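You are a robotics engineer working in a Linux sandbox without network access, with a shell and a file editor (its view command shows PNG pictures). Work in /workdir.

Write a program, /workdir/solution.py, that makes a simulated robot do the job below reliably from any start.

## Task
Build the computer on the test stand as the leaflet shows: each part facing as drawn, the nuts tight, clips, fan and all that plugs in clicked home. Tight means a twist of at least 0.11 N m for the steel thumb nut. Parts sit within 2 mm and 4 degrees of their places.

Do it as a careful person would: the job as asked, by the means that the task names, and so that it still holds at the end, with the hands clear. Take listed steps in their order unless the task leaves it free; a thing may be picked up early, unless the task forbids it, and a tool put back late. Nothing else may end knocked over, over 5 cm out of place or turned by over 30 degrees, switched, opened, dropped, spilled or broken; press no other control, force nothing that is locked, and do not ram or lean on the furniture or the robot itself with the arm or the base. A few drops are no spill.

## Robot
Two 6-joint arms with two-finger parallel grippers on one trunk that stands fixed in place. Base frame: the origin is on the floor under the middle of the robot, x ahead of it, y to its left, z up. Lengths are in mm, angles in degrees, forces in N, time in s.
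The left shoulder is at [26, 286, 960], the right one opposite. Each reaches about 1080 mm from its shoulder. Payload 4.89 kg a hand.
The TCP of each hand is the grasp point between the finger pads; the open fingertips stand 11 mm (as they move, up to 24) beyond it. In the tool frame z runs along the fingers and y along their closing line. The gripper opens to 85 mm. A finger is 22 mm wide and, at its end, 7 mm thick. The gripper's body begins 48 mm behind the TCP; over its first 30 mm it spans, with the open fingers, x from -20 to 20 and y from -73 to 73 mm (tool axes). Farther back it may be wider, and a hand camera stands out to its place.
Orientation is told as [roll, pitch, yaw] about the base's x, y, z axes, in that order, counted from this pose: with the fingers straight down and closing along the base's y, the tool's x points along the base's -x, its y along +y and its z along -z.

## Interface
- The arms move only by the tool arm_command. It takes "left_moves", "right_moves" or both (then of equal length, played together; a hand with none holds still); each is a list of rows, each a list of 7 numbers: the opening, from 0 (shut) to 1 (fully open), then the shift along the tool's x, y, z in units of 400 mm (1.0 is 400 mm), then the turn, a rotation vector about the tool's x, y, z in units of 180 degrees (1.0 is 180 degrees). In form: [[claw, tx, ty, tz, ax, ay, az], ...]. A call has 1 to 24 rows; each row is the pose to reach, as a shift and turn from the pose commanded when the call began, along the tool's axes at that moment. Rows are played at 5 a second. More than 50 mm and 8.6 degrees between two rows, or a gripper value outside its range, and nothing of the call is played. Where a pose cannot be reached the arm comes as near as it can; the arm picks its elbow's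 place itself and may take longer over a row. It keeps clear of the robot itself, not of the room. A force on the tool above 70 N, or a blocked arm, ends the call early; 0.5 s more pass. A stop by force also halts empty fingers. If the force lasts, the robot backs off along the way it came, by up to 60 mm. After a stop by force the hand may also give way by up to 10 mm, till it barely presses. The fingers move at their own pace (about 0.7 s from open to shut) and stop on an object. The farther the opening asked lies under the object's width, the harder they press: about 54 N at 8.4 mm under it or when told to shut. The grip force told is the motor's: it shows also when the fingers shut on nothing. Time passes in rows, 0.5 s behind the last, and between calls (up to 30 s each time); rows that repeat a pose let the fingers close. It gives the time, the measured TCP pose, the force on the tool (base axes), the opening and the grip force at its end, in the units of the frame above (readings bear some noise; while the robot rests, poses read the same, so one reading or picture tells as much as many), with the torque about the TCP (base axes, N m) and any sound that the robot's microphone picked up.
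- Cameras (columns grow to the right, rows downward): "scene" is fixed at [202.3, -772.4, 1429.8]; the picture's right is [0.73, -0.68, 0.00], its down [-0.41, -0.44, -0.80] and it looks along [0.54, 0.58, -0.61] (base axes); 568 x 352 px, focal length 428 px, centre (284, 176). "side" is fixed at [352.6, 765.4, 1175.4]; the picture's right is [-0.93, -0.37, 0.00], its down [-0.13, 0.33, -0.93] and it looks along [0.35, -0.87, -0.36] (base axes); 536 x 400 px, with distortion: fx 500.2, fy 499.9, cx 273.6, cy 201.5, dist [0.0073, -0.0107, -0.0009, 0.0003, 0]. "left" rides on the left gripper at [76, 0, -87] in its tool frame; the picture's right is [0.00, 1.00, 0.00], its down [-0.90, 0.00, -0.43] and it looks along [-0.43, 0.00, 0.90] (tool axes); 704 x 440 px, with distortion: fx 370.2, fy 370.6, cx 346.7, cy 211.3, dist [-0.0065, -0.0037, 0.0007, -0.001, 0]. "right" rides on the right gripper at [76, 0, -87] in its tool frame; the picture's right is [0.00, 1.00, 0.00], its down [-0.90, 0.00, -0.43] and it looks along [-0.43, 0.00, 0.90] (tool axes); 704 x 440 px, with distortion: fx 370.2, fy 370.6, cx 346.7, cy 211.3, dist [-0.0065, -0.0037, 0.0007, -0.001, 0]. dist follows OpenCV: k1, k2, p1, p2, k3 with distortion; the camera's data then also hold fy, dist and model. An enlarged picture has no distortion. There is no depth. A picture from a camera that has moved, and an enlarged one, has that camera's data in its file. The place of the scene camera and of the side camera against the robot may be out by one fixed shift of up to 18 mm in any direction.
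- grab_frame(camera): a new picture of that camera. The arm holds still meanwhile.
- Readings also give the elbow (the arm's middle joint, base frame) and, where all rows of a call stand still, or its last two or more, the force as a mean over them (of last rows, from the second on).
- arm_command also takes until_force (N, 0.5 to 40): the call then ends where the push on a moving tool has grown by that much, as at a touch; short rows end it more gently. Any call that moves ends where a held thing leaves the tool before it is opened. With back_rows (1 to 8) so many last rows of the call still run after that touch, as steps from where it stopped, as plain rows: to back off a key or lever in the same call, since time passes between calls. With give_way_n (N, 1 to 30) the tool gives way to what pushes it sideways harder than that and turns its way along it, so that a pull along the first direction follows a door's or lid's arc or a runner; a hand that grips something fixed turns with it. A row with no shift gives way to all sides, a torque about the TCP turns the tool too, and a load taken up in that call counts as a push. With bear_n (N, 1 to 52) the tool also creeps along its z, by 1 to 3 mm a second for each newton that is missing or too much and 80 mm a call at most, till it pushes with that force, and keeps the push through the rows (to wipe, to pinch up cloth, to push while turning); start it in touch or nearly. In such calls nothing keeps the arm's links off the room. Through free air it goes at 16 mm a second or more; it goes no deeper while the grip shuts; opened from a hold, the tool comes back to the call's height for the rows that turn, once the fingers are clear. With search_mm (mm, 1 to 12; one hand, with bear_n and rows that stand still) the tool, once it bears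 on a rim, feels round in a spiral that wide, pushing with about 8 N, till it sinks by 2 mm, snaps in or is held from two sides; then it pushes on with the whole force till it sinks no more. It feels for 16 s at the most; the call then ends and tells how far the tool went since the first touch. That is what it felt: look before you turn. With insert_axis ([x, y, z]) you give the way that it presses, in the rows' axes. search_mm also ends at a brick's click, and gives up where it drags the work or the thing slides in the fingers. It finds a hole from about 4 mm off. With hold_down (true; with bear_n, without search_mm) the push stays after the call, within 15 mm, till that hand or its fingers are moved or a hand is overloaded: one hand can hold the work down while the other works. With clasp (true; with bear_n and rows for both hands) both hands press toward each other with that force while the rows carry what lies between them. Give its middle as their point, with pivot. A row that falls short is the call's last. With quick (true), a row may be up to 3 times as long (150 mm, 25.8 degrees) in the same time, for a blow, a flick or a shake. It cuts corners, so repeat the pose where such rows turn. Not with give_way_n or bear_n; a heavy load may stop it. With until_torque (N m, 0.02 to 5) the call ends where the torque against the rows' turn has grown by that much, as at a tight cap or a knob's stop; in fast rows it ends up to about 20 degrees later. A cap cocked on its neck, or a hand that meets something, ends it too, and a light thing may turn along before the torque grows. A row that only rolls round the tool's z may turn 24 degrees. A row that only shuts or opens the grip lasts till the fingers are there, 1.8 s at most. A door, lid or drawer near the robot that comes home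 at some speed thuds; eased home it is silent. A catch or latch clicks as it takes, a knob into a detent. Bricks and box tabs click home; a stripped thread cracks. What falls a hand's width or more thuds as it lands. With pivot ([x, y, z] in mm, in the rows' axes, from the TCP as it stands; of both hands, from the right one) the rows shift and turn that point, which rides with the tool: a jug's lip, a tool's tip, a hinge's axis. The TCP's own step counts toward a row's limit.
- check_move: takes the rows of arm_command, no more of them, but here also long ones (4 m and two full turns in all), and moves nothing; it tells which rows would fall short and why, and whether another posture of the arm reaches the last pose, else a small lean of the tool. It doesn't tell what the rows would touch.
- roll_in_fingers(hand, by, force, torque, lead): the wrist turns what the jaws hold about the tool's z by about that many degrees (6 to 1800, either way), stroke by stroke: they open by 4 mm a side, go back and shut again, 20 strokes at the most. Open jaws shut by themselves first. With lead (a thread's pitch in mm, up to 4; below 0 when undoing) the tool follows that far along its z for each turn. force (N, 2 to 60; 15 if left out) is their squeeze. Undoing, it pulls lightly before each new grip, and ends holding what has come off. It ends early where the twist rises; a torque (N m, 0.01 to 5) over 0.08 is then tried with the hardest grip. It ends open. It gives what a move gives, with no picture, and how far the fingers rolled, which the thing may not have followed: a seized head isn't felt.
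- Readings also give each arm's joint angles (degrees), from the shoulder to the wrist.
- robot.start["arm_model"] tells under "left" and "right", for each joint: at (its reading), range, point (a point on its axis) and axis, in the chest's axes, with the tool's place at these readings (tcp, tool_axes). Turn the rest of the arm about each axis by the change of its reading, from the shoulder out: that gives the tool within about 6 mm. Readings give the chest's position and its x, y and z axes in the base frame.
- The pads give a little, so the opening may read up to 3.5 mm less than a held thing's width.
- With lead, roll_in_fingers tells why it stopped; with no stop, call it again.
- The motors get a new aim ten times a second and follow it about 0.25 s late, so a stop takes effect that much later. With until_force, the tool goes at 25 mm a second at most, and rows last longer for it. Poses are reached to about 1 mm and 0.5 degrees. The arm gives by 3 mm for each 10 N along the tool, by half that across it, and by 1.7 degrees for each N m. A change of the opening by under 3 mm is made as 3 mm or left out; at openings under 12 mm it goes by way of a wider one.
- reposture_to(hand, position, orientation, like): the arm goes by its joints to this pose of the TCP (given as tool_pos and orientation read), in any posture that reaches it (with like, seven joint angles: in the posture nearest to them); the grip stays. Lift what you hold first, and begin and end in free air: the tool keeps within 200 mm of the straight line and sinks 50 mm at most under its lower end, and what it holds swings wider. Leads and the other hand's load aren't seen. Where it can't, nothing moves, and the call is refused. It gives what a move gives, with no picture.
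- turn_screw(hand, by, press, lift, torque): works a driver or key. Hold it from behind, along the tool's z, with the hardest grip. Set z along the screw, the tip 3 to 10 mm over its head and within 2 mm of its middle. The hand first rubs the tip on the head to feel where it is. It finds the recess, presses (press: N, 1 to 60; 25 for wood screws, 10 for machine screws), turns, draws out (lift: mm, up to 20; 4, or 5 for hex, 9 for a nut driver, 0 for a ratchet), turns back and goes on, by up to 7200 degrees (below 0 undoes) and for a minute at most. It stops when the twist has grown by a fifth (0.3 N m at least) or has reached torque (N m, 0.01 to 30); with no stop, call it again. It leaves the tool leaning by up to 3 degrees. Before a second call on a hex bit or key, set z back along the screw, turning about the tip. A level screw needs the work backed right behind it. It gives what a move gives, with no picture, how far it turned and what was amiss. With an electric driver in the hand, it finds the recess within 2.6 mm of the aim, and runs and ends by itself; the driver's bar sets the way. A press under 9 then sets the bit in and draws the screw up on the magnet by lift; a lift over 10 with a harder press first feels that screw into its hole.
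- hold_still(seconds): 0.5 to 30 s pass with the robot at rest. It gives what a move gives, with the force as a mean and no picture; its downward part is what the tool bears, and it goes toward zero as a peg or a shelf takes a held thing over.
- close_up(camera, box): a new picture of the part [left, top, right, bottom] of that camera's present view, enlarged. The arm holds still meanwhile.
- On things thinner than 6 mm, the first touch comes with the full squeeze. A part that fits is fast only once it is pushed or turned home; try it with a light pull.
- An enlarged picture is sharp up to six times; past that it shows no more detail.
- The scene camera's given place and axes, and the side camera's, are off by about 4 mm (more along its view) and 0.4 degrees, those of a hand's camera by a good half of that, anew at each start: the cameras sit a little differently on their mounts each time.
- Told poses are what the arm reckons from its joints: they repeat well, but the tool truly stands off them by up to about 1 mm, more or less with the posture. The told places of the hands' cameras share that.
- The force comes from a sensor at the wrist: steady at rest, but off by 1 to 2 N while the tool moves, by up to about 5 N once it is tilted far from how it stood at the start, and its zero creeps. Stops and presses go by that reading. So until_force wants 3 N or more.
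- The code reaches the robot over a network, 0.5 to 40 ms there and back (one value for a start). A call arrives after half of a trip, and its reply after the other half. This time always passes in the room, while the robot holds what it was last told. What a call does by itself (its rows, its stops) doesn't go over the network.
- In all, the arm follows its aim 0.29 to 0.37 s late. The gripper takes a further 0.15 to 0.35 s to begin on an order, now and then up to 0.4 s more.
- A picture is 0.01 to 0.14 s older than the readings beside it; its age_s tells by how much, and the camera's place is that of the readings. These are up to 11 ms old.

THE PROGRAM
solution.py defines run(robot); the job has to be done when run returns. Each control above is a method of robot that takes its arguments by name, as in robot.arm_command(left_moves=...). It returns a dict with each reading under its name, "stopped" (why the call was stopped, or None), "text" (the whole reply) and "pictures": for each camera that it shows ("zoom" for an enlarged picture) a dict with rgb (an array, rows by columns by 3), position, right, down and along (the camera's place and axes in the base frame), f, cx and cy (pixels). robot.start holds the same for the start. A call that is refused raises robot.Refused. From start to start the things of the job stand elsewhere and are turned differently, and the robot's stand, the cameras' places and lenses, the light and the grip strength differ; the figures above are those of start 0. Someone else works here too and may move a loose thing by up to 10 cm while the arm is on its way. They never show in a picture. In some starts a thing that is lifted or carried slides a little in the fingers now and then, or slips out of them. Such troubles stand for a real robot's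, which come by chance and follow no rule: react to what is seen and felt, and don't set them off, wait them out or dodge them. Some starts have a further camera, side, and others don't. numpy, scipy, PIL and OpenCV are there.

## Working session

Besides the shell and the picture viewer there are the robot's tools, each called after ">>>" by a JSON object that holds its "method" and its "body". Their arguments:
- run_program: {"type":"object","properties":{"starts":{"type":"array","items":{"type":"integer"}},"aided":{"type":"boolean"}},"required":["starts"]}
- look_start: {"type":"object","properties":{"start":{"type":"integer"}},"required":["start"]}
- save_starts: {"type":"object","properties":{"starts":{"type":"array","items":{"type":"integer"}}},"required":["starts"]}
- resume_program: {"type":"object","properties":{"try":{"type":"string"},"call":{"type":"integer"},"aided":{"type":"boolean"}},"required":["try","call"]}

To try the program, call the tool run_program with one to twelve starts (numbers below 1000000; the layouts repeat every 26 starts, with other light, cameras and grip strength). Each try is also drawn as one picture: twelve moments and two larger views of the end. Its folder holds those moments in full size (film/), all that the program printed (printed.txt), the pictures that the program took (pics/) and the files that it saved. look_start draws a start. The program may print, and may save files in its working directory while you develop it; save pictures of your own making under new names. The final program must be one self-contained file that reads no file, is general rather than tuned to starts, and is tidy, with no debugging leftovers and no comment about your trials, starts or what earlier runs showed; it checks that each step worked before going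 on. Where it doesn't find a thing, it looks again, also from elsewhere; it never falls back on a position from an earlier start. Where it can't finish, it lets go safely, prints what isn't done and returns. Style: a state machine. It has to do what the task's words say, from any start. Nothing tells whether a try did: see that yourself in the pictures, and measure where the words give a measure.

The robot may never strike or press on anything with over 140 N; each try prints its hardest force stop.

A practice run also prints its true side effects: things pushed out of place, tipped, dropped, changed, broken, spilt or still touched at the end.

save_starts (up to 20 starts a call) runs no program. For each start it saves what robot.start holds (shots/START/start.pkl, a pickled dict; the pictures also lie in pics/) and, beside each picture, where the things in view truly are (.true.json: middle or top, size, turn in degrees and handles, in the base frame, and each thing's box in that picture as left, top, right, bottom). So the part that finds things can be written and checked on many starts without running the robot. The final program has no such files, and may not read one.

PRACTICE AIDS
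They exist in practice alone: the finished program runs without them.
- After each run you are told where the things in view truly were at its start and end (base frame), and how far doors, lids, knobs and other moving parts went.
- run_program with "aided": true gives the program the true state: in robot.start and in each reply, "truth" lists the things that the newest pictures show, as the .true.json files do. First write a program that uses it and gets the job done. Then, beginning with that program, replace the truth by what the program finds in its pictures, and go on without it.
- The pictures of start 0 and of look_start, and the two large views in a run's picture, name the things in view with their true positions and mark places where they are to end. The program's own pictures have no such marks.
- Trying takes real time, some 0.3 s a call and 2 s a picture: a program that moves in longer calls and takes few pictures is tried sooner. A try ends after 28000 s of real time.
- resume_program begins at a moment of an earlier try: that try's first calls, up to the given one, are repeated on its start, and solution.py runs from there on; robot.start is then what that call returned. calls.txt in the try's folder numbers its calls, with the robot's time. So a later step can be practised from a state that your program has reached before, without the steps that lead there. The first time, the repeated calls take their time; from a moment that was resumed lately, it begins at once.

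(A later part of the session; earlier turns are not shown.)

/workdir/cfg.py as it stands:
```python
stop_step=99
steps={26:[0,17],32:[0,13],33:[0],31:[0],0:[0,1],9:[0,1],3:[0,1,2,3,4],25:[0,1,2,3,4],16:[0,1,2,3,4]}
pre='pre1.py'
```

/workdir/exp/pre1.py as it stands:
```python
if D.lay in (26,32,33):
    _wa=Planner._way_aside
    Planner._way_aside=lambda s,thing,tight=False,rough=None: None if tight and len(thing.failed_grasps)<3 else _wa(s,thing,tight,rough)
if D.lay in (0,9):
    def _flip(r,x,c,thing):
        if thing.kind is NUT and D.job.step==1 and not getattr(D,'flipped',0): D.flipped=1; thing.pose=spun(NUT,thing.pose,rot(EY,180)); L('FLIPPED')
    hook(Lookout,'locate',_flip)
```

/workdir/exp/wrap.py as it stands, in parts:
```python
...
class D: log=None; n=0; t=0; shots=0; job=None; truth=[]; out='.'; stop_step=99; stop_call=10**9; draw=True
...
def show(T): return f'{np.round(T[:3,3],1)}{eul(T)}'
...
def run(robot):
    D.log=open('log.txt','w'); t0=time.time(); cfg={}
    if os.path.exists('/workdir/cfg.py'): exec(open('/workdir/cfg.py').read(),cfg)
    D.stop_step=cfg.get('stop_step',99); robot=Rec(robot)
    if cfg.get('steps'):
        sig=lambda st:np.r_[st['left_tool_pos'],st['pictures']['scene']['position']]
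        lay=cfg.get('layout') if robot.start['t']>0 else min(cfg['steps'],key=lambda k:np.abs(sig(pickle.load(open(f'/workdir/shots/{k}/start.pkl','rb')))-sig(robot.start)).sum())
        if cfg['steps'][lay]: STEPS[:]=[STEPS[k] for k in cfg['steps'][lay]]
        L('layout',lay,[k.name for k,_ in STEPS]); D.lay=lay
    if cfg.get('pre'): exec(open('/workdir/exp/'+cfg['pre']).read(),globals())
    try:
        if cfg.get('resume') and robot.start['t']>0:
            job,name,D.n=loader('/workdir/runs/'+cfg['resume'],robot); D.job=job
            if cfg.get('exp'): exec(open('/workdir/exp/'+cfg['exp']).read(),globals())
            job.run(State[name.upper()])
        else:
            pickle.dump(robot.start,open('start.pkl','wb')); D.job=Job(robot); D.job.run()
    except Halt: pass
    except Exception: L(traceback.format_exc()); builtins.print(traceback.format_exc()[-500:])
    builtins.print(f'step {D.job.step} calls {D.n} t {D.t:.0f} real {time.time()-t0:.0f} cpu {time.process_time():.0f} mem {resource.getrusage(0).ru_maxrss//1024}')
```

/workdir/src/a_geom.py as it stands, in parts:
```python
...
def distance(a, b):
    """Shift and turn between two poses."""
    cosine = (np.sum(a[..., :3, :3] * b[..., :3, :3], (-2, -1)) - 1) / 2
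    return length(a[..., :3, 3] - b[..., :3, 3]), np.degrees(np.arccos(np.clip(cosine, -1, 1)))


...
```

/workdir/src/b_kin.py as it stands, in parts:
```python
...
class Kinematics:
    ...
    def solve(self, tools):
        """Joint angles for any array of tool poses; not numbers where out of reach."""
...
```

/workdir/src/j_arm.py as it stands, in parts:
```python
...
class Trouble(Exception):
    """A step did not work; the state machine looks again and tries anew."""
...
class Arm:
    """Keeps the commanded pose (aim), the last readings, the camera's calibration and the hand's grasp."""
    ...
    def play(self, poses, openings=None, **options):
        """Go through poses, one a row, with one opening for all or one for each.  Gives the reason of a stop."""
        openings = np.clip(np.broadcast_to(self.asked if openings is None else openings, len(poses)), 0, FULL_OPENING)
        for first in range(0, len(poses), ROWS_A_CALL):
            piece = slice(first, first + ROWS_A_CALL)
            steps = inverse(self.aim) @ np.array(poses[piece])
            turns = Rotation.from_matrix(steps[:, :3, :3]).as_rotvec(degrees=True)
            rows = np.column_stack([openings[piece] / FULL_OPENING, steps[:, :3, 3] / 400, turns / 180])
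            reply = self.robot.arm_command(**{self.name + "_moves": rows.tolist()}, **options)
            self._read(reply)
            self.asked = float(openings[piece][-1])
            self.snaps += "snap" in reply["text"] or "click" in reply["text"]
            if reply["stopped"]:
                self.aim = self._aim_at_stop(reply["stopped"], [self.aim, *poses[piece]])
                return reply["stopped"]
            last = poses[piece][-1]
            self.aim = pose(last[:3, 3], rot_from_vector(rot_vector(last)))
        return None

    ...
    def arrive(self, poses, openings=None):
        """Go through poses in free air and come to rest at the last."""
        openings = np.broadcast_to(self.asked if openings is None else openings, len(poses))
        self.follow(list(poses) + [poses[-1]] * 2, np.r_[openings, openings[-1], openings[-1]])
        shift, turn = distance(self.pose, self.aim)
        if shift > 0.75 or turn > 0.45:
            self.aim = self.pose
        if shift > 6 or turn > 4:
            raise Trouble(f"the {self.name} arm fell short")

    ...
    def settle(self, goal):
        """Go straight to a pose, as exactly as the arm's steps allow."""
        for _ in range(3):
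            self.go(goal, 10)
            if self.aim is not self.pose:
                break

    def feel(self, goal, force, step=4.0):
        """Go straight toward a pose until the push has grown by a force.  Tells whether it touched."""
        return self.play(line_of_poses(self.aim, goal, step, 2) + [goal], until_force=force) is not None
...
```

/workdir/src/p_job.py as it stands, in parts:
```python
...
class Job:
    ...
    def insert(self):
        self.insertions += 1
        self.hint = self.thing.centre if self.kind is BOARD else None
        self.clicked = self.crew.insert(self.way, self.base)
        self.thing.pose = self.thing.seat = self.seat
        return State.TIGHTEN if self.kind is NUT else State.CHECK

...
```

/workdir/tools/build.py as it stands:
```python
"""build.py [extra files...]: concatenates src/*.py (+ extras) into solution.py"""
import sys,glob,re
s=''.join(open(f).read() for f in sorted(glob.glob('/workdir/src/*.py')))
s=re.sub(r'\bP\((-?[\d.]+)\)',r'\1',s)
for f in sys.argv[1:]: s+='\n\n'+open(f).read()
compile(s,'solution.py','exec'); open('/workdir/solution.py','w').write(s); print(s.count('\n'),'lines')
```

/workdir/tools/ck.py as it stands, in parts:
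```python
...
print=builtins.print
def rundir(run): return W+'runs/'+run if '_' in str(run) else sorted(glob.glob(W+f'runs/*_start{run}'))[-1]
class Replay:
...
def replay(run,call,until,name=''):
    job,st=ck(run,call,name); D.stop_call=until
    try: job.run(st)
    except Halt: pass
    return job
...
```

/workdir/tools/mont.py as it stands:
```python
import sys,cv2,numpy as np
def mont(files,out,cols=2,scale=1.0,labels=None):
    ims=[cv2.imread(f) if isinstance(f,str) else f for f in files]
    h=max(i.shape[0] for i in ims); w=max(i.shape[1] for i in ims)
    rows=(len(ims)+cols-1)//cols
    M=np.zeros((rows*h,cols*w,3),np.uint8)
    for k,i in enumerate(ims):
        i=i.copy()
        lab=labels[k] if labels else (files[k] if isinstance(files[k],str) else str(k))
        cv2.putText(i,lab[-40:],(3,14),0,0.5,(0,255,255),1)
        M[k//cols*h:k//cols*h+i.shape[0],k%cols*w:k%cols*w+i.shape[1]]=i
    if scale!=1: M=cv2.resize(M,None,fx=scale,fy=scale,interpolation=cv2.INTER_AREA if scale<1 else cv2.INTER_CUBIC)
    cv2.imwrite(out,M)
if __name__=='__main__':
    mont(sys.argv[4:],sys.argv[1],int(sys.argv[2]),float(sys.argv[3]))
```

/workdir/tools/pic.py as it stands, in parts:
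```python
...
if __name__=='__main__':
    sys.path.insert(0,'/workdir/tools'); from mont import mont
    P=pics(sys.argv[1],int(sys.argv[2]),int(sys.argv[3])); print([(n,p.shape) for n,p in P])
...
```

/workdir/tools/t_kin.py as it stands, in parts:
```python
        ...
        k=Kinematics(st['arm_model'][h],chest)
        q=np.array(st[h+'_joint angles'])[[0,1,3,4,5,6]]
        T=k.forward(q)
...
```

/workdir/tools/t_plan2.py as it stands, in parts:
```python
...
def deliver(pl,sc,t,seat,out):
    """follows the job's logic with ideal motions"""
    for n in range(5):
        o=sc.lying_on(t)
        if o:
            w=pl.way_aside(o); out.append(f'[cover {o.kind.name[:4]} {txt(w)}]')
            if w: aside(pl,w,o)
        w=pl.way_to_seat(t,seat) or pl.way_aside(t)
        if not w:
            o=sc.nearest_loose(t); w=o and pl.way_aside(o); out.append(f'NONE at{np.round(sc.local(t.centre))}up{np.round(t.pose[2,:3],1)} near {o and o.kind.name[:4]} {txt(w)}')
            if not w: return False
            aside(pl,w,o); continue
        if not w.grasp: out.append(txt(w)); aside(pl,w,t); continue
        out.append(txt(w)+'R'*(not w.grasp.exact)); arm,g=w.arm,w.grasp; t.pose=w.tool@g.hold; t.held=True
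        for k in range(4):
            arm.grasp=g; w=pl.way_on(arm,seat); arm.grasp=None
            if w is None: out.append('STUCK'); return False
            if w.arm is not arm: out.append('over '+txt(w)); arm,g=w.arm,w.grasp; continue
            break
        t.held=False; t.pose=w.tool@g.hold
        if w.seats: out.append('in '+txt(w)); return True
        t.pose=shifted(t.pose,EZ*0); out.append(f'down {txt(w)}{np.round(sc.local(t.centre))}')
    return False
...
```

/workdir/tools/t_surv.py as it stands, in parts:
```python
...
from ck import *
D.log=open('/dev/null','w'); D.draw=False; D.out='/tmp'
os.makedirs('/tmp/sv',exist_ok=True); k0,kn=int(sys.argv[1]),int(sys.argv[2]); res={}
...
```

```bash
cd /workdir && export OMP_NUM_THREADS=1 && cat > /tmp/t_fs.py <<'E'
import sys; sys.path.insert(0,'/workdir/tools')
from ck import *
D.log=open('/dev/null','w'); D.draw=False
for run,call in (('037_start32',717),('037_start38',252),('039_start25',671),('039_start33',186)):
    R=Replay(rundir(run),call-3).R; h=None
    print('==',run)
    for n,name,r in R[:4]:
        if name=='arm_command': print(n,r['t'],[(r[k+'_tool_pos'],r[k+'_joint angles']) for k in (['left'] if run.endswith('32') else ['right'])],r['stopped'],[l for l in r['text'].splitlines() if 'short' in l or 'reach' in l])
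    keep=Arm.play
    def spy(arm,poses,*a,**k):
        r=keep(arm,poses,*a,**k)
        if D.n==call:
            print(' asked',show(poses[-1]),'got',show(arm.pose),len(poses),'rows'); q=arm.kinematics.solve(np.array(poses)); print(q[::max(1,len(q)//6)],q[-1])
        return r
    Arm.play=spy
    try: replay(run,call-1,call+1)
    except Exception as e: print('replay',repr(e))
    Arm.play=keep
E
python /tmp/t_fs.py 2>&1 | cut -c1-220
```

```text
== 037_start32
716 1766.4 [([572.1, 407.3, 1210.2], [-12.7, -7.9, 0.0, 93.1, 101.7, 92.2, 3.5])] None []
717 1768.4 [([467.7, 427.2, 1206.4], [-20.5, -21.0, 0.0, 101.5, 93.0, 89.5, -0.4])] None []
718 1772.5 [([467.7, 427.1, 1206.4], [-20.5, -21.0, 0.0, 101.5, 93.0, 89.5, -0.4])] None []
 asked [ 471.1  427.1 1211.5][-180.   12. -160.] got [ 467.7  427.2 1206.4][-179.6   12.4 -159.9] 31 rows
[[ 31.3  69.   41.  146.5 107.7  26.2]
 [ 21.8  52.5  51.9 136.4 104.4  21.4]
 [ 12.3  36.   62.9 126.3 101.1  16.5]
 [  2.8  19.6  73.8 116.2  97.9  11.7]
 [ -6.7   3.1  84.7 106.1  94.6   6.8]
 [-16.2 -13.4  95.6  96.   91.3   1.9]
 [-20.  -20.  100.   92.   90.   -0. ]] [-20. -20. 100.  92.  90.  -0.]
locate: the left arm fell short
== 037_start38
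251 568.9 [([479.8, -432.4, 1211.7], [-20.6, -18.8, 0.0, 99.2, 92.3, 89.5, -1.8])] None []
252 570.0 [([479.9, -432.3, 1211.7], [-20.6, -18.8, 0.0, 99.2, 92.3, 89.5, -1.8])] None []
253 575.0 [([479.8, -432.5, 1211.7], [-20.6, -18.8, 0.0, 99.2, 92.3, 89.5, -1.8])] None []
 asked [ 471.4 -427.2 1211.4][180.  12. 160.] got [ 479.9 -432.3 1211.7][179.9  11.9 161.3] 26 rows
[[  19.9   55.    55.2  110.2   90.1 -109.7]
 [  12.7   41.4   63.3  106.9   90.1  -89.7]
 [   5.4   27.7   71.5  103.6   90.1  -69.8]
 [  -1.8   14.1   79.6  100.3   90.   -49.8]
 [  -9.1    0.5   87.8   97.    90.   -29.9]
 [ -16.4  -13.2   95.9   93.7   90.   -10. ]
 [ -20.   -20.   100.    92.    90.    -0. ]] [-20. -20. 100.  92.  90.  -0.]
locate: the right arm fell short
== 039_start25
669 1669.0 [([940.5, -217.5, 806.1], [10.0, 62.7, 0.0, 53.6, 136.9, 111.2, 43.5])] None []
670 1670.4 [([940.4, -217.5, 806.2], [10.0, 62.6, 0.0, 53.6, 136.9, 111.2, 43.5])] None []
671 1672.4 [([936.4, -217.5, 813.0], [10.9, 61.4, 0.0, 59.3, 147.8, 114.7, 42.7])] None []
672 1674.3 [([933.6, -212.0, 814.2], [11.8, 61.5, 0.0, 60.2, 150.0, 116.7, 43.5])] None []
 asked [ 934.7 -213.9  799.4][178.9  38.  141.9] got [ 936.4 -217.5  813. ][177.5  35.9 141.4] 4 rows
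[[ 10.9  62.6  56.7 143.4 114.3  43.3]
 [ 11.8  63.   59.2 149.8 117.4  42.7]
 [ 11.8  63.   59.2 149.8 117.4  42.7]
 [ 11.8  63.   59.2 149.8 117.4  42.7]] [ 11.8  63.   59.2 149.8 117.4  42.7]
insert: the right arm fell short
== 039_start33
184 400.4 [([902.4, -238.8, 816.9], [-7.5, 60.9, 0.0, 52.3, 107.1, 49.9, -99.8])] None []
186 406.1 [([469.9, -432.1, 1208.3], [-21.4, -20.4, 0.0, 100.8, 92.3, 89.1, -1.5])] None []
mainboard fitted
 asked [ 471.1 -427.2 1211.6][180.  12. 160.] got [ 469.9 -432.1 1208.3][179.4  12.1 160.2] 24 rows
[[ -7.3  60.8  52.3 107.3  50.7 -99.3]
 [ -9.3  48.   59.8 104.9  56.9 -83.6]
 [-12.   31.   69.9 101.7  65.2 -62.7]
 [-14.6  14.   79.9  98.4  73.4 -41.8]
 [-17.3  -3.   90.   95.2  81.7 -20.9]
 [-20.  -20.  100.   92.   90.   -0. ]] [-20. -20. 100.  92.  90.  -0.]
search: the right arm fell short
```

```bash
cd /workdir && export OMP_NUM_THREADS=1 && cat > /tmp/e1.py <<'E'
import sys; sys.path.insert(0,'tools'); from ed import *
sub('j_arm.py','if shift > 6 or turn > 4:','if shift > 16 or turn > 6:')
sub('j_arm.py','''            if self.aim is not self.pose:
                break
''','''            if self.aim is not self.pose:
                return
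        if max(distance(self.pose, goal)) > 4:
            raise Trouble(f"the {self.name} arm does not settle")
''')
E
python /tmp/e1.py; cat tools/t_plan.py; ls v/scene*.pkl | tr '\n' ' '
```

```text
from lib import *
import os
class R: pass
K={k.name:k for k in PARTS+FIXTURES}
def arms_of(s):
    r=R(); r.start=pickle.load(open(f'/workdir/shots/{s}/start.pkl','rb')); return [Arm(r,n) for n in('left','right')]
def txt(w): return 'NONE' if w is None else f"{w.arm.name[0]}{w.cost:.0f}/t{angle_between(w.tool[:3,2],-EZ):.0f}"+(f"/w{w.grasp.width:.0f}" if w.grasp else f" drag{w.shift[:2].round()}")
import json,glob
def truth_of(s): return [t for f in glob.glob(f'/workdir/shots/{s}/pics/*.true.json') for t in json.load(open(f)) if 'centre' in t]
def scene_of(s):
    B,T=pickle.load(open(f'/workdir/v/scene{s}.pkl','rb')); sc=Scene(B); sc.things+=[Thing(K[n],p,q) for n,p,q in T if n in K]; TR=truth_of(s)
    st=[t for t in TR if 'stand' in t['name']]
    for t in sc.things:
        if t.loose:
            up=t.kind.side_up(t.pose); R_=rot_between(t.pose[:3,:3]@up,EZ); c=t.centre
            m=[x for x in TR if t.kind.name.split()[-1] in x['name'] and length((c-x['centre'])[:2])<14]; t.m=m[0] if m else None
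            flat=angle_between(t.pose[:3,:3]@up,EZ)<(28 if t.kind in(STICK,NUT,COOLER,BOARD) else 14)
            if flat and (up[2]<.9 or t.kind not in(MEMORY,CELL,GRAPHICS,NETWORK,DIAGNOSTIC,PROCESSOR)) and t.kind is not BOARD:
                if angle_between(t.pose[:3,:3]@up,EZ)<8 and t.kind in(POWER,NETWORK,DIAGNOSTIC,GRAPHICS,BEEPER): R_=np.eye(3)
                p=pose(c-R_@t.pose[:3,:3]@t.kind.shape.centre,R_@t.pose[:3,:3]); low=apply(p,t.kind.shape.vertices)[:,2].min()-sc.level
                x,y,_=sc.local(c); g=0
                if abs(x)<125 and abs(y)<104: g=6
                for h in sc.things:
                    if h.kind in(RACK,BLOCK):
                        q=apply(inverse(h.pose),c); sp=h.kind.shape.spans[0]
                        if abs(q[0])<sp[0][1] and abs(q[1])<sp[1][1]: g=sp[2][1]
                t.pose=shifted(p,EZ*(g-low)) if low<g+6 else p
            if t.kind is BOARD:
                p=pose(c-R_@t.pose[:3,:3]@t.kind.shape.centre,R_@t.pose[:3,:3]); t.pose=shifted(p,EZ*(sc.level+29-apply(p,t.kind.shape.centre)[2]))
    return sc
if __name__=='__main__':
  for s in map(int,sys.argv[1:]):
    sc=scene_of(s); B=sc.stand.pose
    arms=arms_of(s); pl=Planner(sc,arms); out=[]; t0=time.process_time()
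    def aside(t):
        w=pl.way_aside(t); out.append(f'[aside {t.kind.name[:4]} {txt(w)}'+('' if w else f' {np.round(sc.local(t.centre))}')+']')
        if w: t.pose=pl.way_down(w.arm,w.grasp,w.tool@w.grasp.hold).tool@w.grasp.hold
        return w
    for t in sc.loose_in(Boxes.at([((-128,128),(-108,108),(0,100))],B),sc.of_kind(BOARD)[0]): aside(t)
    board=B@STEPS[0][1]
    for kind,seat in [(BOARD,np.eye(4))]+STEPS[1:]:
        C=[t for t in sc.of_kind(kind) if t.loose]
        if not C: out.append(kind.name+' missing'); continue
        t=C[0]; o=sc.lying_on(t)
        if o: aside(o)
        t1=time.process_time(); w=pl.way_to_seat(t,board@seat); x=kind.name[:4]+':'+txt(w)
        if w:
            d=pl.way_in(w.arm,w.grasp,board@seat)
            if d is None or d.cost>26:
                w.arm.grasp=w.grasp; h=pl.way_over(w.arm,board@seat); w.arm.grasp=None; x+='>'+txt(h)
                d=h and pl.way_in(h.arm,h.grasp,board@seat)
            x+='>t%.0f'%angle_between(d.tool[:3,2],-EZ) if d else '>NONE'
        else:
            x+=' aside '+txt(pl.way_aside(t))
            for a in arms:
                r=[]
                for site in (pl.pick_site(a,t),pl.seat_site(a,t,board@seat,kind.grasps)):
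                    n=np.isfinite(site.costs.min(1)).sum()
                    for c in np.array_split(np.arange(len(site.checked)),200): site.check(c)
                    r.append(f'{n}>{np.isfinite(site.costs.min(1)).sum()}')
                x+=f' {a.name[0]}'+','.join(r)
            o=sc.nearest_loose(t)
            x+=f' T{t.m and (t.m["centre"][2]-740,t.m["tilt"])} at{np.round(sc.local(t.centre))}up{np.round(t.pose[2,:3],1)} near {o and o.kind.name[:4]}'
        t.pose=board@seat; t.seat=seat
        if kind is NUT: x+=' s'+str(min(((round(c),a.name[0],st,round(float(angle_between(T[:3,2],-EZ)))) for a in arms for c,T,st in [pl.strokes(a,t)] if c<999),default=None))
        dt=time.process_time()-t1; out.append(x+(f' ({dt:.0f}s)' if dt>9 else ''))
    print(s,f'{time.process_time()-t0:.0f}s',' | '.join(o for o in out if 'aside NONE' in o or re.search('aside .... NONE|>NONE|sNone|s\\)',o) or (':NONE' in o and o[:4] not in('cool','beep'))),flush=True)
v/scene0.pkl v/scene1.pkl v/scene10.pkl v/scene11.pkl v/scene12.pkl v/scene13.pkl v/scene14.pkl v/scene15.pkl v/scene16.pkl v/scene17.pkl v/scene18.pkl v/scene19.pkl v/scene2.pkl v/scene20.pkl v/scene21.pkl v/scene22.pkl v/scene23.pkl v/scene24.pkl v/scene25.pkl v/scene3.pkl v/scene4.pkl v/scene5.pkl v/scene6.pkl v/scene7.pkl v/scene8.pkl v/scene9.pkl 
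```

```bash
cd /workdir && export OMP_NUM_THREADS=1 && sed -i 's/w=pl.way_to_seat(t,seat) or pl.way_aside(t)/w=pl.way_to_turn(t) or pl.way_to_seat(t,seat) or pl.way_aside(t)/' tools/t_plan2.py && cd tools && time (timeout 560 python t_plan2.py $(seq 0 2 24) > /tmp/a0.txt 2>&1 & timeout 560 python t_plan2.py $(seq 1 2 25) > /tmp/a1.txt 2>&1; wait); sort -n /tmp/a0.txt /tmp/a1.txt | cut -c1-420
```

```text
0 27s thum (1s): l14/t20/w16 in l4/t20/w16 R strokes (20, 'l', 40, 21)
1 18s thum (1s): l15/t20/w16 in l4/t20/w16 R strokes (20, 'l', 30, 21)
2 15s thum (1s): l15/t20/w16 in l4/t20/w16 R strokes (20, 'l', 40, 21)
3 14s thum (1s): l16/t19/w16 in l4/t21/w16 R strokes (20, 'l', 30, 21)
4 17s aside powe r43/t30/w56 | thum (1s): l16/t20/w16 in l4/t20/w16 R strokes (20, 'l', 30, 21) | grap (5s): r26/t40/w68R down r144/t40/w68[  12. -180.    8.] l18/t11/w57 over r10/t51/w6 in r3/t10/w6
5 13s main (0s): l6/t10/w22 down l32/t10/w22[-321.   23.   28.] l11/t20/w22 in l4/t21/w22 | thum (1s): l15/t20/w16 in l4/t20/w16 R strokes (20, 'l', 30, 21)
6 12s thum (1s): l15/t20/w16 in l4/t20/w16 R strokes (20, 'l', 30, 21) | powe (3s): r24/t30/w56R down r31/t31/w56[ -17. -181.    5.] r24/t57/w52 in r6/t40/w52
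7 18s main (0s): l7/t10/w22 down l45/t10/w22[-386.   13.   25.] r17/t41/w22 in r5/t41/w22 | thum (2s): r23/t30/w16 in r9/t30/w16 R strokes (42, 'r', 20, 27)
8 15s thum (1s): l15/t20/w16 in l4/t21/w16 R strokes (20, 'l', 30, 21)
9 26s stor (3s): l30/t40/w80 down l35/t40/w80[-223. -168.   19.] l10/t9/w22 in l3/t10/w22 | powe (4s): l21/t40/w18R down l38/t41/w18[ 113. -208.    6.] l24/t58/w52 in l6/t40/w52 | grap (2s): l7/t1/w57 over r13/t56/w13 over l10/t47/w6 in l3/t1/w6
10 15s main (1s): l6/t10/w22 down l32/t10/w22[-319.   21.   28.] l11/t20/w22 in l4/t21/w22 | thum (2s): l14/t20/w16 in l4/t21/w16 R strokes (20, 'l', 30, 21)
11 13s thum (1s): l15/t20/w16 in l4/t20/w16 R strokes (20, 'l', 30, 21)
12 17s thum (2s): l15/t20/w16 in l4/t20/w16 R strokes (20, 'l', 30, 21) | powe (4s): r16/t20/w36R down r30/t20/w36[  -2. -181.    5.] r24/t57/w52 in r6/t40/w52
13 12s thum (1s): l15/t20/w16 in l4/t21/w16 R strokes (20, 'l', 30, 21)
14 15s thum (1s): l16/t20/w16 in l4/t20/w16 R strokes (20, 'l', 30, 21)
15 14s thum (1s): l15/t20/w16 in l4/t20/w16 R strokes (20, 'l', 30, 21) | powe (3s): r19/t30/w38R down r31/t30/w38[  70. -208.    5.] r24/t58/w52 in r6/t40/w52
16 16s thum (1s): l14/t20/w16 in l4/t21/w16 R strokes (20, 'l', 30, 21) | thum (3s): l12/t30/w16 down l18/t23/w16[-320. -167.   25.] r12/t17/w16 in r4/t21/w16
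17 13s thum (1s): l14/t20/w16 in l4/t20/w16 R strokes (20, 'l', 30, 21)
18 10s thum (1s): l16/t19/w16 in l4/t21/w16 R strokes (20, 'l', 30, 21)
19 13s thum (2s): l17/t20/w16 in l4/t20/w16 R strokes (20, 'l', 30, 19)
20 14s thum (1s): l16/t20/w16 in l4/t20/w16 R strokes (20, 'l', 30, 21)
21 10s thum (1s): l14/t20/w16 in l4/t21/w16 R strokes (20, 'l', 30, 21)
22 15s thum (1s): l16/t20/w16 in l4/t20/w16 R strokes (20, 'l', 30, 21) | powe (3s): r17/t10/w36R down r30/t10/w36[  -2. -181.    5.] r24/t56/w52 in r6/t40/w52
23 18s thum (1s): l16/t20/w16 in l4/t20/w16 R strokes (20, 'l', 30, 21) | thum (3s): l13/t20/w16 down l17/t32/w16[-263. -184.   23.] r12/t18/w16 in r3/t20/w16
24 12s thum (1s): l14/t20/w16 in l4/t20/w16 R strokes (20, 'l', 30, 21)
25 12s thum (1s): l14/t20/w16 in l4/t20/w16 R strokes (20, 'l', 30, 21) | netw (5s): r24/t40/w40R down r137/t40/w40[  12. -187.    4.] l17/t4/w44 over r9/t41/w72 in r3/t0/w72
real	3m26.701s
user	6m18.889s
sys	0m15.224s
```

```bash
cd /workdir && echo "stop_step=99" > cfg.py && python tools/build.py exp/wrap.py && rm -rf old/src_ctx12 && cp -r src old/src_ctx12 && python -c "import ast;ast.parse(open('solution.py').read())"
```

```text
3303 lines
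```

>>> {"method": "run_program", "body": {"starts": [34,36,37,39,40,41,43,44,45,46], "aided": true}}

```text
start 34: the program ran to its end; ended at 2436 s after 1024 calls; force stops 0; side effects: none; picture: runs/040_start34/film.png
truly, at the start (base frame, mm): mainboard middle [873.0, 128.0, 769.0], turned -94.0 degrees; processor middle [689.0, -21.0, 756.0], turned -26.0 degrees; finned cooler middle [647.0, -134.0, 758.0], turned 146.0 degrees; steel thumb nut middle [934.0, -51.0, 751.0], turned 90.0 degrees; steel thumb nut middle [628.0, -26.0, 745.0], turned -38.0 degrees; steel thumb nut middle [679.0, 253.0, 757.0], turned 111.0 degrees; steel thumb nut middle [802.0, -151.0, 751.0], turned 63.0 degrees; storage stick middle [685.0, -299.0, 745.0], turned 101.0 degrees; cooler clip middle [700.0, 302.0, 746.0], turned -30.0 degrees; cooler clip middle [645.0, 291.0, 746.0], turned -84.0 degrees; cooler fan middle [650.0, -443.0, 747.0], turned -92.0 degrees; desktop memory module middle [890.0, -453.0, 764.0], turned -90.0 degrees; desktop memory module middle [890.0, -491.0, 764.0], turned -90.0 degrees; power module middle [662.0, -527.0, 745.0], turned 170.0 degrees; network card middle [906.0, -141.0, 750.0], turned 158.0 degrees; graphics card middle [941.0, -352.0, 777.0], turned -90.0 degrees
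truly, at the end (base frame, mm): mainboard middle [865.0, -120.0, 773.0], turned -90.0 degrees; processor middle [913.0, -98.0, 767.0], turned -90.0 degrees; finned cooler middle [913.0, -98.0, 788.0], turned 90.0 degrees; steel thumb nut middle [948.0, -17.0, 765.0], turned -138.0 degrees; steel thumb nut middle [782.0, -223.0, 765.0], turned 94.0 degrees; steel thumb nut middle [948.0, -223.0, 765.0], turned 80.0 degrees; steel thumb nut middle [782.0, -17.0, 765.0], turned 86.0 degrees; storage stick middle [863.0, -80.0, 767.0], turned -90.0 degrees; cooler clip middle [913.0, -52.0, 793.0], turned 119.0 degrees; cooler clip middle [913.0, -144.0, 793.0], turned -120.0 degrees; cooler fan middle [913.0, -98.0, 809.0], turned 180.0 degrees; desktop memory module middle [877.0, -171.0, 777.0], turned -90.0 degrees; desktop memory module middle [876.0, -193.0, 777.0], turned -90.0 degrees; power module middle [869.0, -220.0, 780.0], turned -90.0 degrees; network card middle [831.0, -69.0, 783.0], turned -90.0 degrees; graphics card middle [804.0, -94.0, 790.0], turned -90.0 degrees
step 19 calls 1024 t 2436 real 2632 cpu 94 mem 411

start 36: the program ran to its end; ended at 2601 s after 1085 calls; force stops 1, the hardest at 95 N; side effects: none; picture: runs/040_start36/film.png
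truly, at the start (base frame, mm): mainboard middle [932.0, 245.0, 767.0], turned 99.0 degrees; processor middle [669.0, 18.0, 756.0], turned -9.0 degrees; finned cooler middle [685.0, -98.0, 758.0], turned -79.0 degrees; steel thumb nut middle [690.0, 288.0, 745.0], turned -56.0 degrees; steel thumb nut middle [637.0, 169.0, 745.0], turned -90.0 degrees; steel thumb nut middle [725.0, 12.0, 745.0], turned 100.0 degrees; steel thumb nut middle [626.0, 132.0, 745.0], turned -32.0 degrees; storage stick middle [663.0, -394.0, 745.0], turned -113.0 degrees; cooler clip middle [645.0, 308.0, 746.0], turned -107.0 degrees; cooler clip middle [837.0, -100.0, 752.0], turned 77.0 degrees; cooler fan middle [674.0, -246.0, 747.0], turned -94.0 degrees; desktop memory module middle [890.0, -453.0, 764.0], turned -90.0 degrees; desktop memory module middle [890.0, -491.0, 764.0], turned -90.0 degrees; power module middle [784.0, -559.0, 745.0], turned -108.0 degrees; network card middle [857.0, -213.0, 750.0], turned 134.0 degrees; graphics card middle [712.0, -523.0, 749.0], turned -89.0 degrees
truly, at the end (base frame, mm): mainboard middle [865.0, -119.0, 773.0], turned -90.0 degrees; processor middle [912.0, -97.0, 767.0], turned -89.0 degrees; finned cooler middle [912.0, -98.0, 788.0], turned 90.0 degrees; steel thumb nut middle [948.0, -223.0, 765.0], turned -96.0 degrees; steel thumb nut middle [782.0, -223.0, 765.0], turned 2.0 degrees; steel thumb nut middle [782.0, -17.0, 765.0], turned -156.0 degrees; steel thumb nut middle [948.0, -17.0, 765.0], turned -6.0 degrees; storage stick middle [863.0, -79.0, 767.0], turned -90.0 degrees; cooler clip middle [912.0, -144.0, 793.0], turned -119.0 degrees; cooler clip middle [913.0, -52.0, 793.0], turned 44.0 degrees; cooler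 fan middle [912.0, -98.0, 809.0], turned -1.0 degrees; desktop memory module middle [876.0, -171.0, 777.0], turned -90.0 degrees; desktop memory module middle [876.0, -192.0, 777.0], turned -90.0 degrees; power module middle [869.0, -219.0, 780.0], turned -90.0 degrees; network card middle [831.0, -69.0, 783.0], turned -90.0 degrees; graphics card middle [804.0, -93.0, 790.0], turned -90.0 degrees
step 19 calls 1085 t 2601 real 2808 cpu 102 mem 405

start 37: the program ran to its end; ended at 3018 s after 1249 calls; force stops 0; side effects: none; picture: runs/040_start37/film.png
truly, at the start (base frame, mm): mainboard middle [885.0, 155.0, 769.0], turned -90.0 degrees; processor middle [702.0, 12.0, 756.0], turned 4.0 degrees; finned cooler middle [669.0, -91.0, 758.0], turned 54.0 degrees; steel thumb nut middle [737.0, 293.0, 745.0], turned 73.0 degrees; steel thumb nut middle [683.0, 155.0, 757.0], turned 37.0 degrees; steel thumb nut middle [833.0, -91.0, 751.0], turned 157.0 degrees; steel thumb nut middle [629.0, 219.0, 745.0], turned -131.0 degrees; storage stick middle [652.0, -375.0, 745.0], turned -97.0 degrees; cooler clip middle [769.0, 72.0, 746.0], turned -88.0 degrees; cooler clip middle [676.0, 303.0, 746.0], turned -73.0 degrees; cooler fan middle [682.0, -220.0, 747.0], turned -122.0 degrees; desktop memory module middle [844.0, -472.0, 764.0], turned -87.0 degrees; desktop memory module middle [846.0, -510.0, 764.0], turned -87.0 degrees; power module middle [885.0, -230.0, 751.0], turned -30.0 degrees; network card middle [1002.0, -451.0, 744.0], turned -36.0 degrees; graphics card middle [890.0, -369.0, 777.0], turned -87.0 degrees
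truly, at the end (base frame, mm): mainboard middle [865.0, -120.0, 773.0], turned -90.0 degrees; processor middle [913.0, -98.0, 767.0], turned -90.0 degrees; finned cooler middle [912.0, -98.0, 788.0], turned -90.0 degrees; steel thumb nut middle [948.0, -223.0, 765.0], turned 44.0 degrees; steel thumb nut middle [948.0, -17.0, 765.0], turned 159.0 degrees; steel thumb nut middle [782.0, -17.0, 765.0], turned 169.0 degrees; steel thumb nut middle [782.0, -223.0, 765.0], turned -19.0 degrees; storage stick middle [863.0, -80.0, 767.0], turned -90.0 degrees; cooler clip middle [913.0, -52.0, 793.0], turned 105.0 degrees; cooler clip middle [913.0, -144.0, 793.0], turned -118.0 degrees; cooler fan middle [912.0, -98.0, 809.0], turned -91.0 degrees; desktop memory module middle [877.0, -172.0, 777.0], turned -90.0 degrees; desktop memory module middle [877.0, -193.0, 777.0], turned -90.0 degrees; power module middle [870.0, -220.0, 780.0], turned -90.0 degrees; network card middle [831.0, -69.0, 783.0], turned -90.0 degrees; graphics card middle [804.0, -94.0, 790.0], turned -90.0 degrees
step 19 calls 1249 t 3018 real 3325 cpu 111 mem 410

start 39: the program ran to its end; ended at 2920 s after 1244 calls; force stops 0; side effects: none; picture: runs/040_start39/film.png
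truly, at the start (base frame, mm): mainboard middle [876.0, 173.0, 769.0], turned -92.0 degrees; processor middle [665.0, 5.0, 756.0], turned -16.0 degrees; finned cooler middle [712.0, -104.0, 758.0], turned -87.0 degrees; steel thumb nut middle [751.0, 311.0, 745.0], turned -119.0 degrees; steel thumb nut middle [640.0, 131.0, 745.0], turned 46.0 degrees; steel thumb nut middle [702.0, 195.0, 757.0], turned 1.0 degrees; steel thumb nut middle [655.0, -203.0, 745.0], turned -21.0 degrees; storage stick middle [667.0, -317.0, 745.0], turned -110.0 degrees; cooler clip middle [781.0, 18.0, 750.0], turned 110.0 degrees; cooler clip middle [753.0, -17.0, 750.0], turned -155.0 degrees; cooler fan middle [711.0, -204.0, 747.0], turned -7.0 degrees; desktop memory module middle [890.0, -453.0, 764.0], turned -90.0 degrees; desktop memory module middle [890.0, -491.0, 764.0], turned -90.0 degrees; power module middle [680.0, -466.0, 745.0], turned 166.0 degrees; network card middle [918.0, -254.0, 747.0], turned 176.0 degrees; graphics card middle [697.0, -355.0, 750.0], turned 52.0 degrees
truly, at the end (base frame, mm): mainboard middle [865.0, -120.0, 773.0], turned -90.0 degrees; processor middle [913.0, -97.0, 767.0], turned -90.0 degrees; finned cooler middle [912.0, -97.0, 788.0], turned -90.0 degrees; steel thumb nut middle [948.0, -223.0, 765.0], turned -146.0 degrees; steel thumb nut middle [782.0, -17.0, 765.0], turned -59.0 degrees; steel thumb nut middle [948.0, -17.0, 765.0], turned 66.0 degrees; steel thumb nut middle [782.0, -223.0, 765.0], turned 48.0 degrees; storage stick middle [863.0, -80.0, 767.0], turned -90.0 degrees; cooler clip middle [913.0, -144.0, 793.0], turned -103.0 degrees; cooler clip middle [912.0, -52.0, 793.0], turned 135.0 degrees; cooler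 fan middle [912.0, -97.0, 809.0], turned 90.0 degrees; desktop memory module middle [877.0, -171.0, 777.0], turned -90.0 degrees; desktop memory module middle [877.0, -193.0, 777.0], turned -90.0 degrees; power module middle [870.0, -220.0, 780.0], turned -90.0 degrees; network card middle [831.0, -69.0, 783.0], turned -90.0 degrees; graphics card middle [804.0, -94.0, 790.0], turned -90.0 degrees
step 19 calls 1244 t 2920 real 3413 cpu 115 mem 409

start 40: the program ran to its end; ended at 4064 s after 1579 calls; force stops 2, the hardest at 106 N; side effects: none; picture: runs/040_start40/film.png
truly, at the start (base frame, mm): mainboard middle [885.0, 155.0, 769.0], turned -90.0 degrees; processor middle [684.0, 12.0, 756.0], turned -7.0 degrees; finned cooler middle [694.0, -107.0, 758.0], turned -91.0 degrees; steel thumb nut middle [622.0, -15.0, 745.0], turned 162.0 degrees; steel thumb nut middle [763.0, -116.0, 751.0], turned -158.0 degrees; steel thumb nut middle [635.0, 311.0, 745.0], turned -169.0 degrees; steel thumb nut middle [749.0, 2.0, 745.0], turned -127.0 degrees; storage stick middle [685.0, -227.0, 745.0], turned 91.0 degrees; cooler clip middle [763.0, 223.0, 746.0], turned 75.0 degrees; cooler clip middle [715.0, 297.0, 746.0], turned -59.0 degrees; cooler fan middle [688.0, -323.0, 747.0], turned 94.0 degrees; desktop memory module middle [890.0, -453.0, 764.0], turned -90.0 degrees; desktop memory module middle [890.0, -491.0, 764.0], turned -90.0 degrees; power module middle [776.0, -182.0, 751.0], turned 100.0 degrees; network card middle [670.0, -429.0, 744.0], turned 38.0 degrees; graphics card middle [917.0, -243.0, 754.0], turned -80.0 degrees
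truly, at the end (base frame, mm): mainboard middle [865.0, -120.0, 773.0], turned -90.0 degrees; processor middle [913.0, -98.0, 767.0], turned -90.0 degrees; finned cooler middle [913.0, -97.0, 788.0], turned 89.0 degrees; steel thumb nut middle [782.0, -223.0, 765.0], turned -61.0 degrees; steel thumb nut middle [948.0, -17.0, 765.0], turned 112.0 degrees; steel thumb nut middle [948.0, -223.0, 765.0], turned 170.0 degrees; steel thumb nut middle [782.0, -17.0, 765.0], turned -109.0 degrees; storage stick middle [863.0, -80.0, 767.0], turned -90.0 degrees; cooler clip middle [913.0, -52.0, 793.0], turned -150.0 degrees; cooler clip middle [913.0, -144.0, 793.0], turned -136.0 degrees; cooler fan middle [913.0, -97.0, 809.0], turned 179.0 degrees; desktop memory module middle [877.0, -172.0, 777.0], turned -90.0 degrees; desktop memory module middle [877.0, -193.0, 777.0], turned -90.0 degrees; power module middle [870.0, -220.0, 780.0], turned -90.0 degrees; network card middle [831.0, -69.0, 783.0], turned -90.0 degrees; graphics card middle [804.0, -94.0, 790.0], turned -90.0 degrees
step 19 calls 1579 t 4064 real 4335 cpu 136 mem 419

start 41: the program ran to its end; ended at 2469 s after 1027 calls; force stops 0; side effects: none; picture: runs/040_start41/film.png
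truly, at the start (base frame, mm): mainboard middle [844.0, 228.0, 769.0], turned 78.0 degrees; processor middle [738.0, 50.0, 756.0], turned 19.0 degrees; finned cooler middle [682.0, -290.0, 758.0], turned -96.0 degrees; steel thumb nut middle [674.0, -35.0, 745.0], turned 137.0 degrees; steel thumb nut middle [681.0, 52.0, 745.0], turned 106.0 degrees; steel thumb nut middle [918.0, -38.0, 751.0], turned -135.0 degrees; steel thumb nut middle [887.0, -198.0, 751.0], turned 145.0 degrees; storage stick middle [674.0, -448.0, 745.0], turned -78.0 degrees; cooler clip middle [629.0, 212.0, 746.0], turned -54.0 degrees; cooler clip middle [644.0, 161.0, 746.0], turned 28.0 degrees; cooler fan middle [680.0, -176.0, 747.0], turned -145.0 degrees; desktop memory module middle [890.0, -453.0, 764.0], turned -90.0 degrees; desktop memory module middle [890.0, -491.0, 764.0], turned -90.0 degrees; power module middle [1069.0, -469.0, 745.0], turned 124.0 degrees; network card middle [844.0, -273.0, 754.0], turned -156.0 degrees; graphics card middle [793.0, -114.0, 754.0], turned -125.0 degrees
truly, at the end (base frame, mm): mainboard middle [865.0, -120.0, 773.0], turned -90.0 degrees; processor middle [913.0, -97.0, 767.0], turned -89.0 degrees; finned cooler middle [913.0, -97.0, 788.0], turned 90.0 degrees; steel thumb nut middle [782.0, -17.0, 765.0], turned -171.0 degrees; steel thumb nut middle [948.0, -17.0, 765.0], turned 56.0 degrees; steel thumb nut middle [782.0, -223.0, 765.0], turned -162.0 degrees; steel thumb nut middle [948.0, -223.0, 765.0], turned 133.0 degrees; storage stick middle [863.0, -80.0, 767.0], turned -90.0 degrees; cooler clip middle [913.0, -143.0, 793.0], turned -118.0 degrees; cooler clip middle [913.0, -51.0, 793.0], turned 119.0 degrees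; cooler fan middle [913.0, -97.0, 809.0], turned -90.0 degrees; desktop memory module middle [877.0, -172.0, 777.0], turned -89.0 degrees; desktop memory module middle [877.0, -192.0, 777.0], turned -90.0 degrees; power module middle [870.0, -220.0, 780.0], turned -90.0 degrees; network card middle [831.0, -69.0, 783.0], turned -90.0 degrees; graphics card middle [804.0, -94.0, 790.0], turned -90.0 degrees
step 19 calls 1027 t 2469 real 2690 cpu 107 mem 414

start 43: the program ran to its end; ended at 3171 s after 1293 calls; force stops 0; side effects: none; picture: runs/040_start43/film.png
truly, at the start (base frame, mm): mainboard middle [885.0, 282.0, 765.0], turned 168.0 degrees; processor middle [721.0, 2.0, 756.0], turned -24.0 degrees; finned cooler middle [684.0, -162.0, 758.0], turned -85.0 degrees; steel thumb nut middle [719.0, 309.0, 745.0], turned -13.0 degrees; steel thumb nut middle [839.0, -59.0, 751.0], turned 104.0 degrees; steel thumb nut middle [806.0, 38.0, 745.0], turned -172.0 degrees; steel thumb nut middle [638.0, 39.0, 745.0], turned 97.0 degrees; storage stick middle [675.0, -411.0, 745.0], turned -162.0 degrees; cooler clip middle [666.0, 303.0, 746.0], turned 9.0 degrees; cooler clip middle [619.0, 133.0, 746.0], turned 98.0 degrees; cooler fan middle [670.0, -274.0, 747.0], turned 16.0 degrees; desktop memory module middle [890.0, -453.0, 764.0], turned -90.0 degrees; desktop memory module middle [890.0, -491.0, 764.0], turned -90.0 degrees; power module middle [894.0, -541.0, 745.0], turned 14.0 degrees; network card middle [894.0, -85.0, 750.0], turned -84.0 degrees; graphics card middle [941.0, -352.0, 777.0], turned -90.0 degrees
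truly, at the end (base frame, mm): mainboard middle [865.0, -120.0, 773.0], turned -90.0 degrees; processor middle [913.0, -98.0, 767.0], turned -91.0 degrees; finned cooler middle [912.0, -98.0, 788.0], turned 90.0 degrees; steel thumb nut middle [948.0, -223.0, 765.0], turned -12.0 degrees; steel thumb nut middle [948.0, -17.0, 765.0], turned -121.0 degrees; steel thumb nut middle [782.0, -17.0, 765.0], turned -72.0 degrees; steel thumb nut middle [782.0, -223.0, 765.0], turned 180.0 degrees; storage stick middle [863.0, -80.0, 767.0], turned -90.0 degrees; cooler clip middle [913.0, -144.0, 793.0], turned -152.0 degrees; cooler clip middle [913.0, -52.0, 793.0], turned 105.0 degrees; cooler fan middle [912.0, -98.0, 809.0], turned -90.0 degrees; desktop memory module middle [877.0, -171.0, 777.0], turned -90.0 degrees; desktop memory module middle [877.0, -192.0, 777.0], turned -90.0 degrees; power module middle [870.0, -220.0, 780.0], turned -90.0 degrees; network card middle [831.0, -69.0, 783.0], turned -90.0 degrees; graphics card middle [804.0, -94.0, 790.0], turned -90.0 degrees
step 19 calls 1293 t 3171 real 3376 cpu 102 mem 410

start 44: the program ran to its end; ended at 2497 s after 1059 calls; force stops 0; side effects: none; picture: runs/040_start44/film.png
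truly, at the start (base frame, mm): mainboard middle [908.0, 215.0, 769.0], turned -174.0 degrees; processor middle [706.0, 9.0, 756.0], turned -4.0 degrees; finned cooler middle [690.0, -100.0, 758.0], turned -86.0 degrees; steel thumb nut middle [736.0, 283.0, 745.0], turned 123.0 degrees; steel thumb nut middle [794.0, -42.0, 751.0], turned -5.0 degrees; steel thumb nut middle [621.0, -127.0, 745.0], turned -109.0 degrees; steel thumb nut middle [872.0, 28.0, 745.0], turned 51.0 degrees; storage stick middle [677.0, -479.0, 745.0], turned -112.0 degrees; cooler clip middle [632.0, 104.0, 746.0], turned -138.0 degrees; cooler clip middle [638.0, 5.0, 746.0], turned -29.0 degrees; cooler fan middle [668.0, -349.0, 747.0], turned 99.0 degrees; desktop memory module middle [890.0, -453.0, 764.0], turned -90.0 degrees; desktop memory module middle [890.0, -491.0, 764.0], turned -90.0 degrees; power module middle [674.0, -254.0, 745.0], turned 82.0 degrees; network card middle [892.0, -253.0, 747.0], turned 163.0 degrees; graphics card middle [881.0, -111.0, 754.0], turned 129.0 degrees
truly, at the end (base frame, mm): mainboard middle [866.0, -120.0, 773.0], turned -90.0 degrees; processor middle [914.0, -98.0, 767.0], turned -89.0 degrees; finned cooler middle [914.0, -98.0, 788.0], turned 90.0 degrees; steel thumb nut middle [948.0, -223.0, 765.0], turned 78.0 degrees; steel thumb nut middle [782.0, -223.0, 765.0], turned -102.0 degrees; steel thumb nut middle [948.0, -17.0, 765.0], turned 1.0 degrees; steel thumb nut middle [782.0, -17.0, 765.0], turned -140.0 degrees; storage stick middle [864.0, -80.0, 767.0], turned -90.0 degrees; cooler clip middle [914.0, -144.0, 793.0], turned -119.0 degrees; cooler clip middle [914.0, -52.0, 793.0], turned 121.0 degrees; cooler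 fan middle [914.0, -98.0, 809.0], turned 179.0 degrees; desktop memory module middle [878.0, -172.0, 777.0], turned -90.0 degrees; desktop memory module middle [878.0, -193.0, 777.0], turned -90.0 degrees; power module middle [871.0, -220.0, 780.0], turned -90.0 degrees; network card middle [832.0, -70.0, 783.0], turned -90.0 degrees; graphics card middle [805.0, -95.0, 790.0], turned -90.0 degrees
step 19 calls 1059 t 2497 real 2707 cpu 105 mem 516

start 45: the program ran to its end; ended at 2118 s after 875 calls; force stops 0; side effects: none; picture: runs/040_start45/film.png
truly, at the start (base frame, mm): mainboard middle [873.0, 121.0, 769.0], turned -87.0 degrees; processor middle [706.0, 23.0, 756.0], turned 5.0 degrees; finned cooler middle [653.0, -111.0, 758.0], turned 101.0 degrees; steel thumb nut middle [799.0, -116.0, 751.0], turned -49.0 degrees; steel thumb nut middle [651.0, 298.0, 745.0], turned -169.0 degrees; steel thumb nut middle [1001.0, 166.0, 745.0], turned 70.0 degrees; steel thumb nut middle [862.0, -58.0, 751.0], turned 58.0 degrees; storage stick middle [669.0, -273.0, 745.0], turned -172.0 degrees; cooler clip middle [640.0, 37.0, 746.0], turned -86.0 degrees; cooler clip middle [801.0, -59.0, 752.0], turned 142.0 degrees; cooler fan middle [690.0, -215.0, 747.0], turned -96.0 degrees; desktop memory module middle [864.0, -483.0, 764.0], turned -87.0 degrees; desktop memory module middle [866.0, -521.0, 764.0], turned -87.0 degrees; power module middle [834.0, -193.0, 751.0], turned -114.0 degrees; network card middle [742.0, -70.0, 746.0], turned 86.0 degrees; graphics card middle [634.0, -371.0, 748.0], turned -106.0 degrees
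truly, at the end (base frame, mm): mainboard middle [866.0, -120.0, 773.0], turned -90.0 degrees; processor middle [706.0, 23.0, 756.0], turned 5.0 degrees; finned cooler middle [653.0, -111.0, 758.0], turned 101.0 degrees; steel thumb nut middle [782.0, -17.0, 765.0], turned 14.0 degrees; steel thumb nut middle [921.0, -106.0, 771.0], turned 62.0 degrees; steel thumb nut middle [948.0, -17.0, 765.0], turned 52.0 degrees; steel thumb nut middle [782.0, -223.0, 765.0], turned 61.0 degrees; storage stick middle [669.0, -273.0, 745.0], turned -172.0 degrees; cooler clip middle [640.0, 37.0, 746.0], turned -86.0 degrees; cooler clip middle [701.0, 93.0, 759.0], turned 60.0 degrees; cooler fan middle [690.0, -215.0, 747.0], turned -96.0 degrees; desktop memory module middle [864.0, -483.0, 764.0], turned -87.0 degrees; desktop memory module middle [866.0, -521.0, 764.0], turned -87.0 degrees; power module middle [691.0, 224.0, 757.0], turned 30.0 degrees; network card middle [834.0, -426.0, 758.0], turned -30.0 degrees; graphics card middle [634.0, -371.0, 748.0], turned -106.0 degrees
step 4 calls 875 t 2118 real 2149 cpu 248 mem 536

start 46: the program ran to its end; ended at 2622 s after 1106 calls; force stops 0; side effects: none; picture: runs/040_start46/film.png
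truly, at the start (base frame, mm): mainboard middle [885.0, 155.0, 769.0], turned -90.0 degrees; processor middle [657.0, 31.0, 756.0], turned -6.0 degrees; finned cooler middle [670.0, -75.0, 758.0], turned 2.0 degrees; steel thumb nut middle [797.0, -113.0, 751.0], turned -150.0 degrees; steel thumb nut middle [750.0, 116.0, 757.0], turned 84.0 degrees; steel thumb nut middle [857.0, 307.0, 745.0], turned -27.0 degrees; steel thumb nut middle [718.0, 102.0, 757.0], turned -152.0 degrees; storage stick middle [674.0, -410.0, 745.0], turned 88.0 degrees; cooler clip middle [838.0, 14.0, 750.0], turned 134.0 degrees; cooler clip middle [740.0, 294.0, 746.0], turned -170.0 degrees; cooler fan middle [695.0, -198.0, 747.0], turned 13.0 degrees; desktop memory module middle [890.0, -453.0, 764.0], turned -90.0 degrees; desktop memory module middle [890.0, -491.0, 764.0], turned -90.0 degrees; power module middle [934.0, -76.0, 751.0], turned -69.0 degrees; network card middle [893.0, -168.0, 750.0], turned -133.0 degrees; graphics card middle [1097.0, -455.0, 748.0], turned -132.0 degrees
truly, at the end (base frame, mm): mainboard middle [866.0, -120.0, 773.0], turned -90.0 degrees; processor middle [913.0, -97.0, 767.0], turned -90.0 degrees; finned cooler middle [913.0, -98.0, 788.0], turned -90.0 degrees; steel thumb nut middle [782.0, -223.0, 765.0], turned -113.0 degrees; steel thumb nut middle [948.0, -17.0, 765.0], turned 154.0 degrees; steel thumb nut middle [948.0, -223.0, 765.0], turned 128.0 degrees; steel thumb nut middle [782.0, -17.0, 765.0], turned -139.0 degrees; storage stick middle [864.0, -80.0, 767.0], turned -90.0 degrees; cooler clip middle [914.0, -52.0, 793.0], turned 136.0 degrees; cooler clip middle [914.0, -144.0, 793.0], turned -119.0 degrees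; cooler fan middle [913.0, -98.0, 809.0], turned 90.0 degrees; desktop memory module middle [878.0, -172.0, 777.0], turned -90.0 degrees; desktop memory module middle [878.0, -193.0, 777.0], turned -90.0 degrees; power module middle [871.0, -220.0, 780.0], turned -90.0 degrees; network card middle [832.0, -69.0, 783.0], turned -90.0 degrees; graphics card middle [805.0, -94.0, 790.0], turned -90.0 degrees
step 19 calls 1106 t 2622 real 2801 cpu 107 mem 408
```

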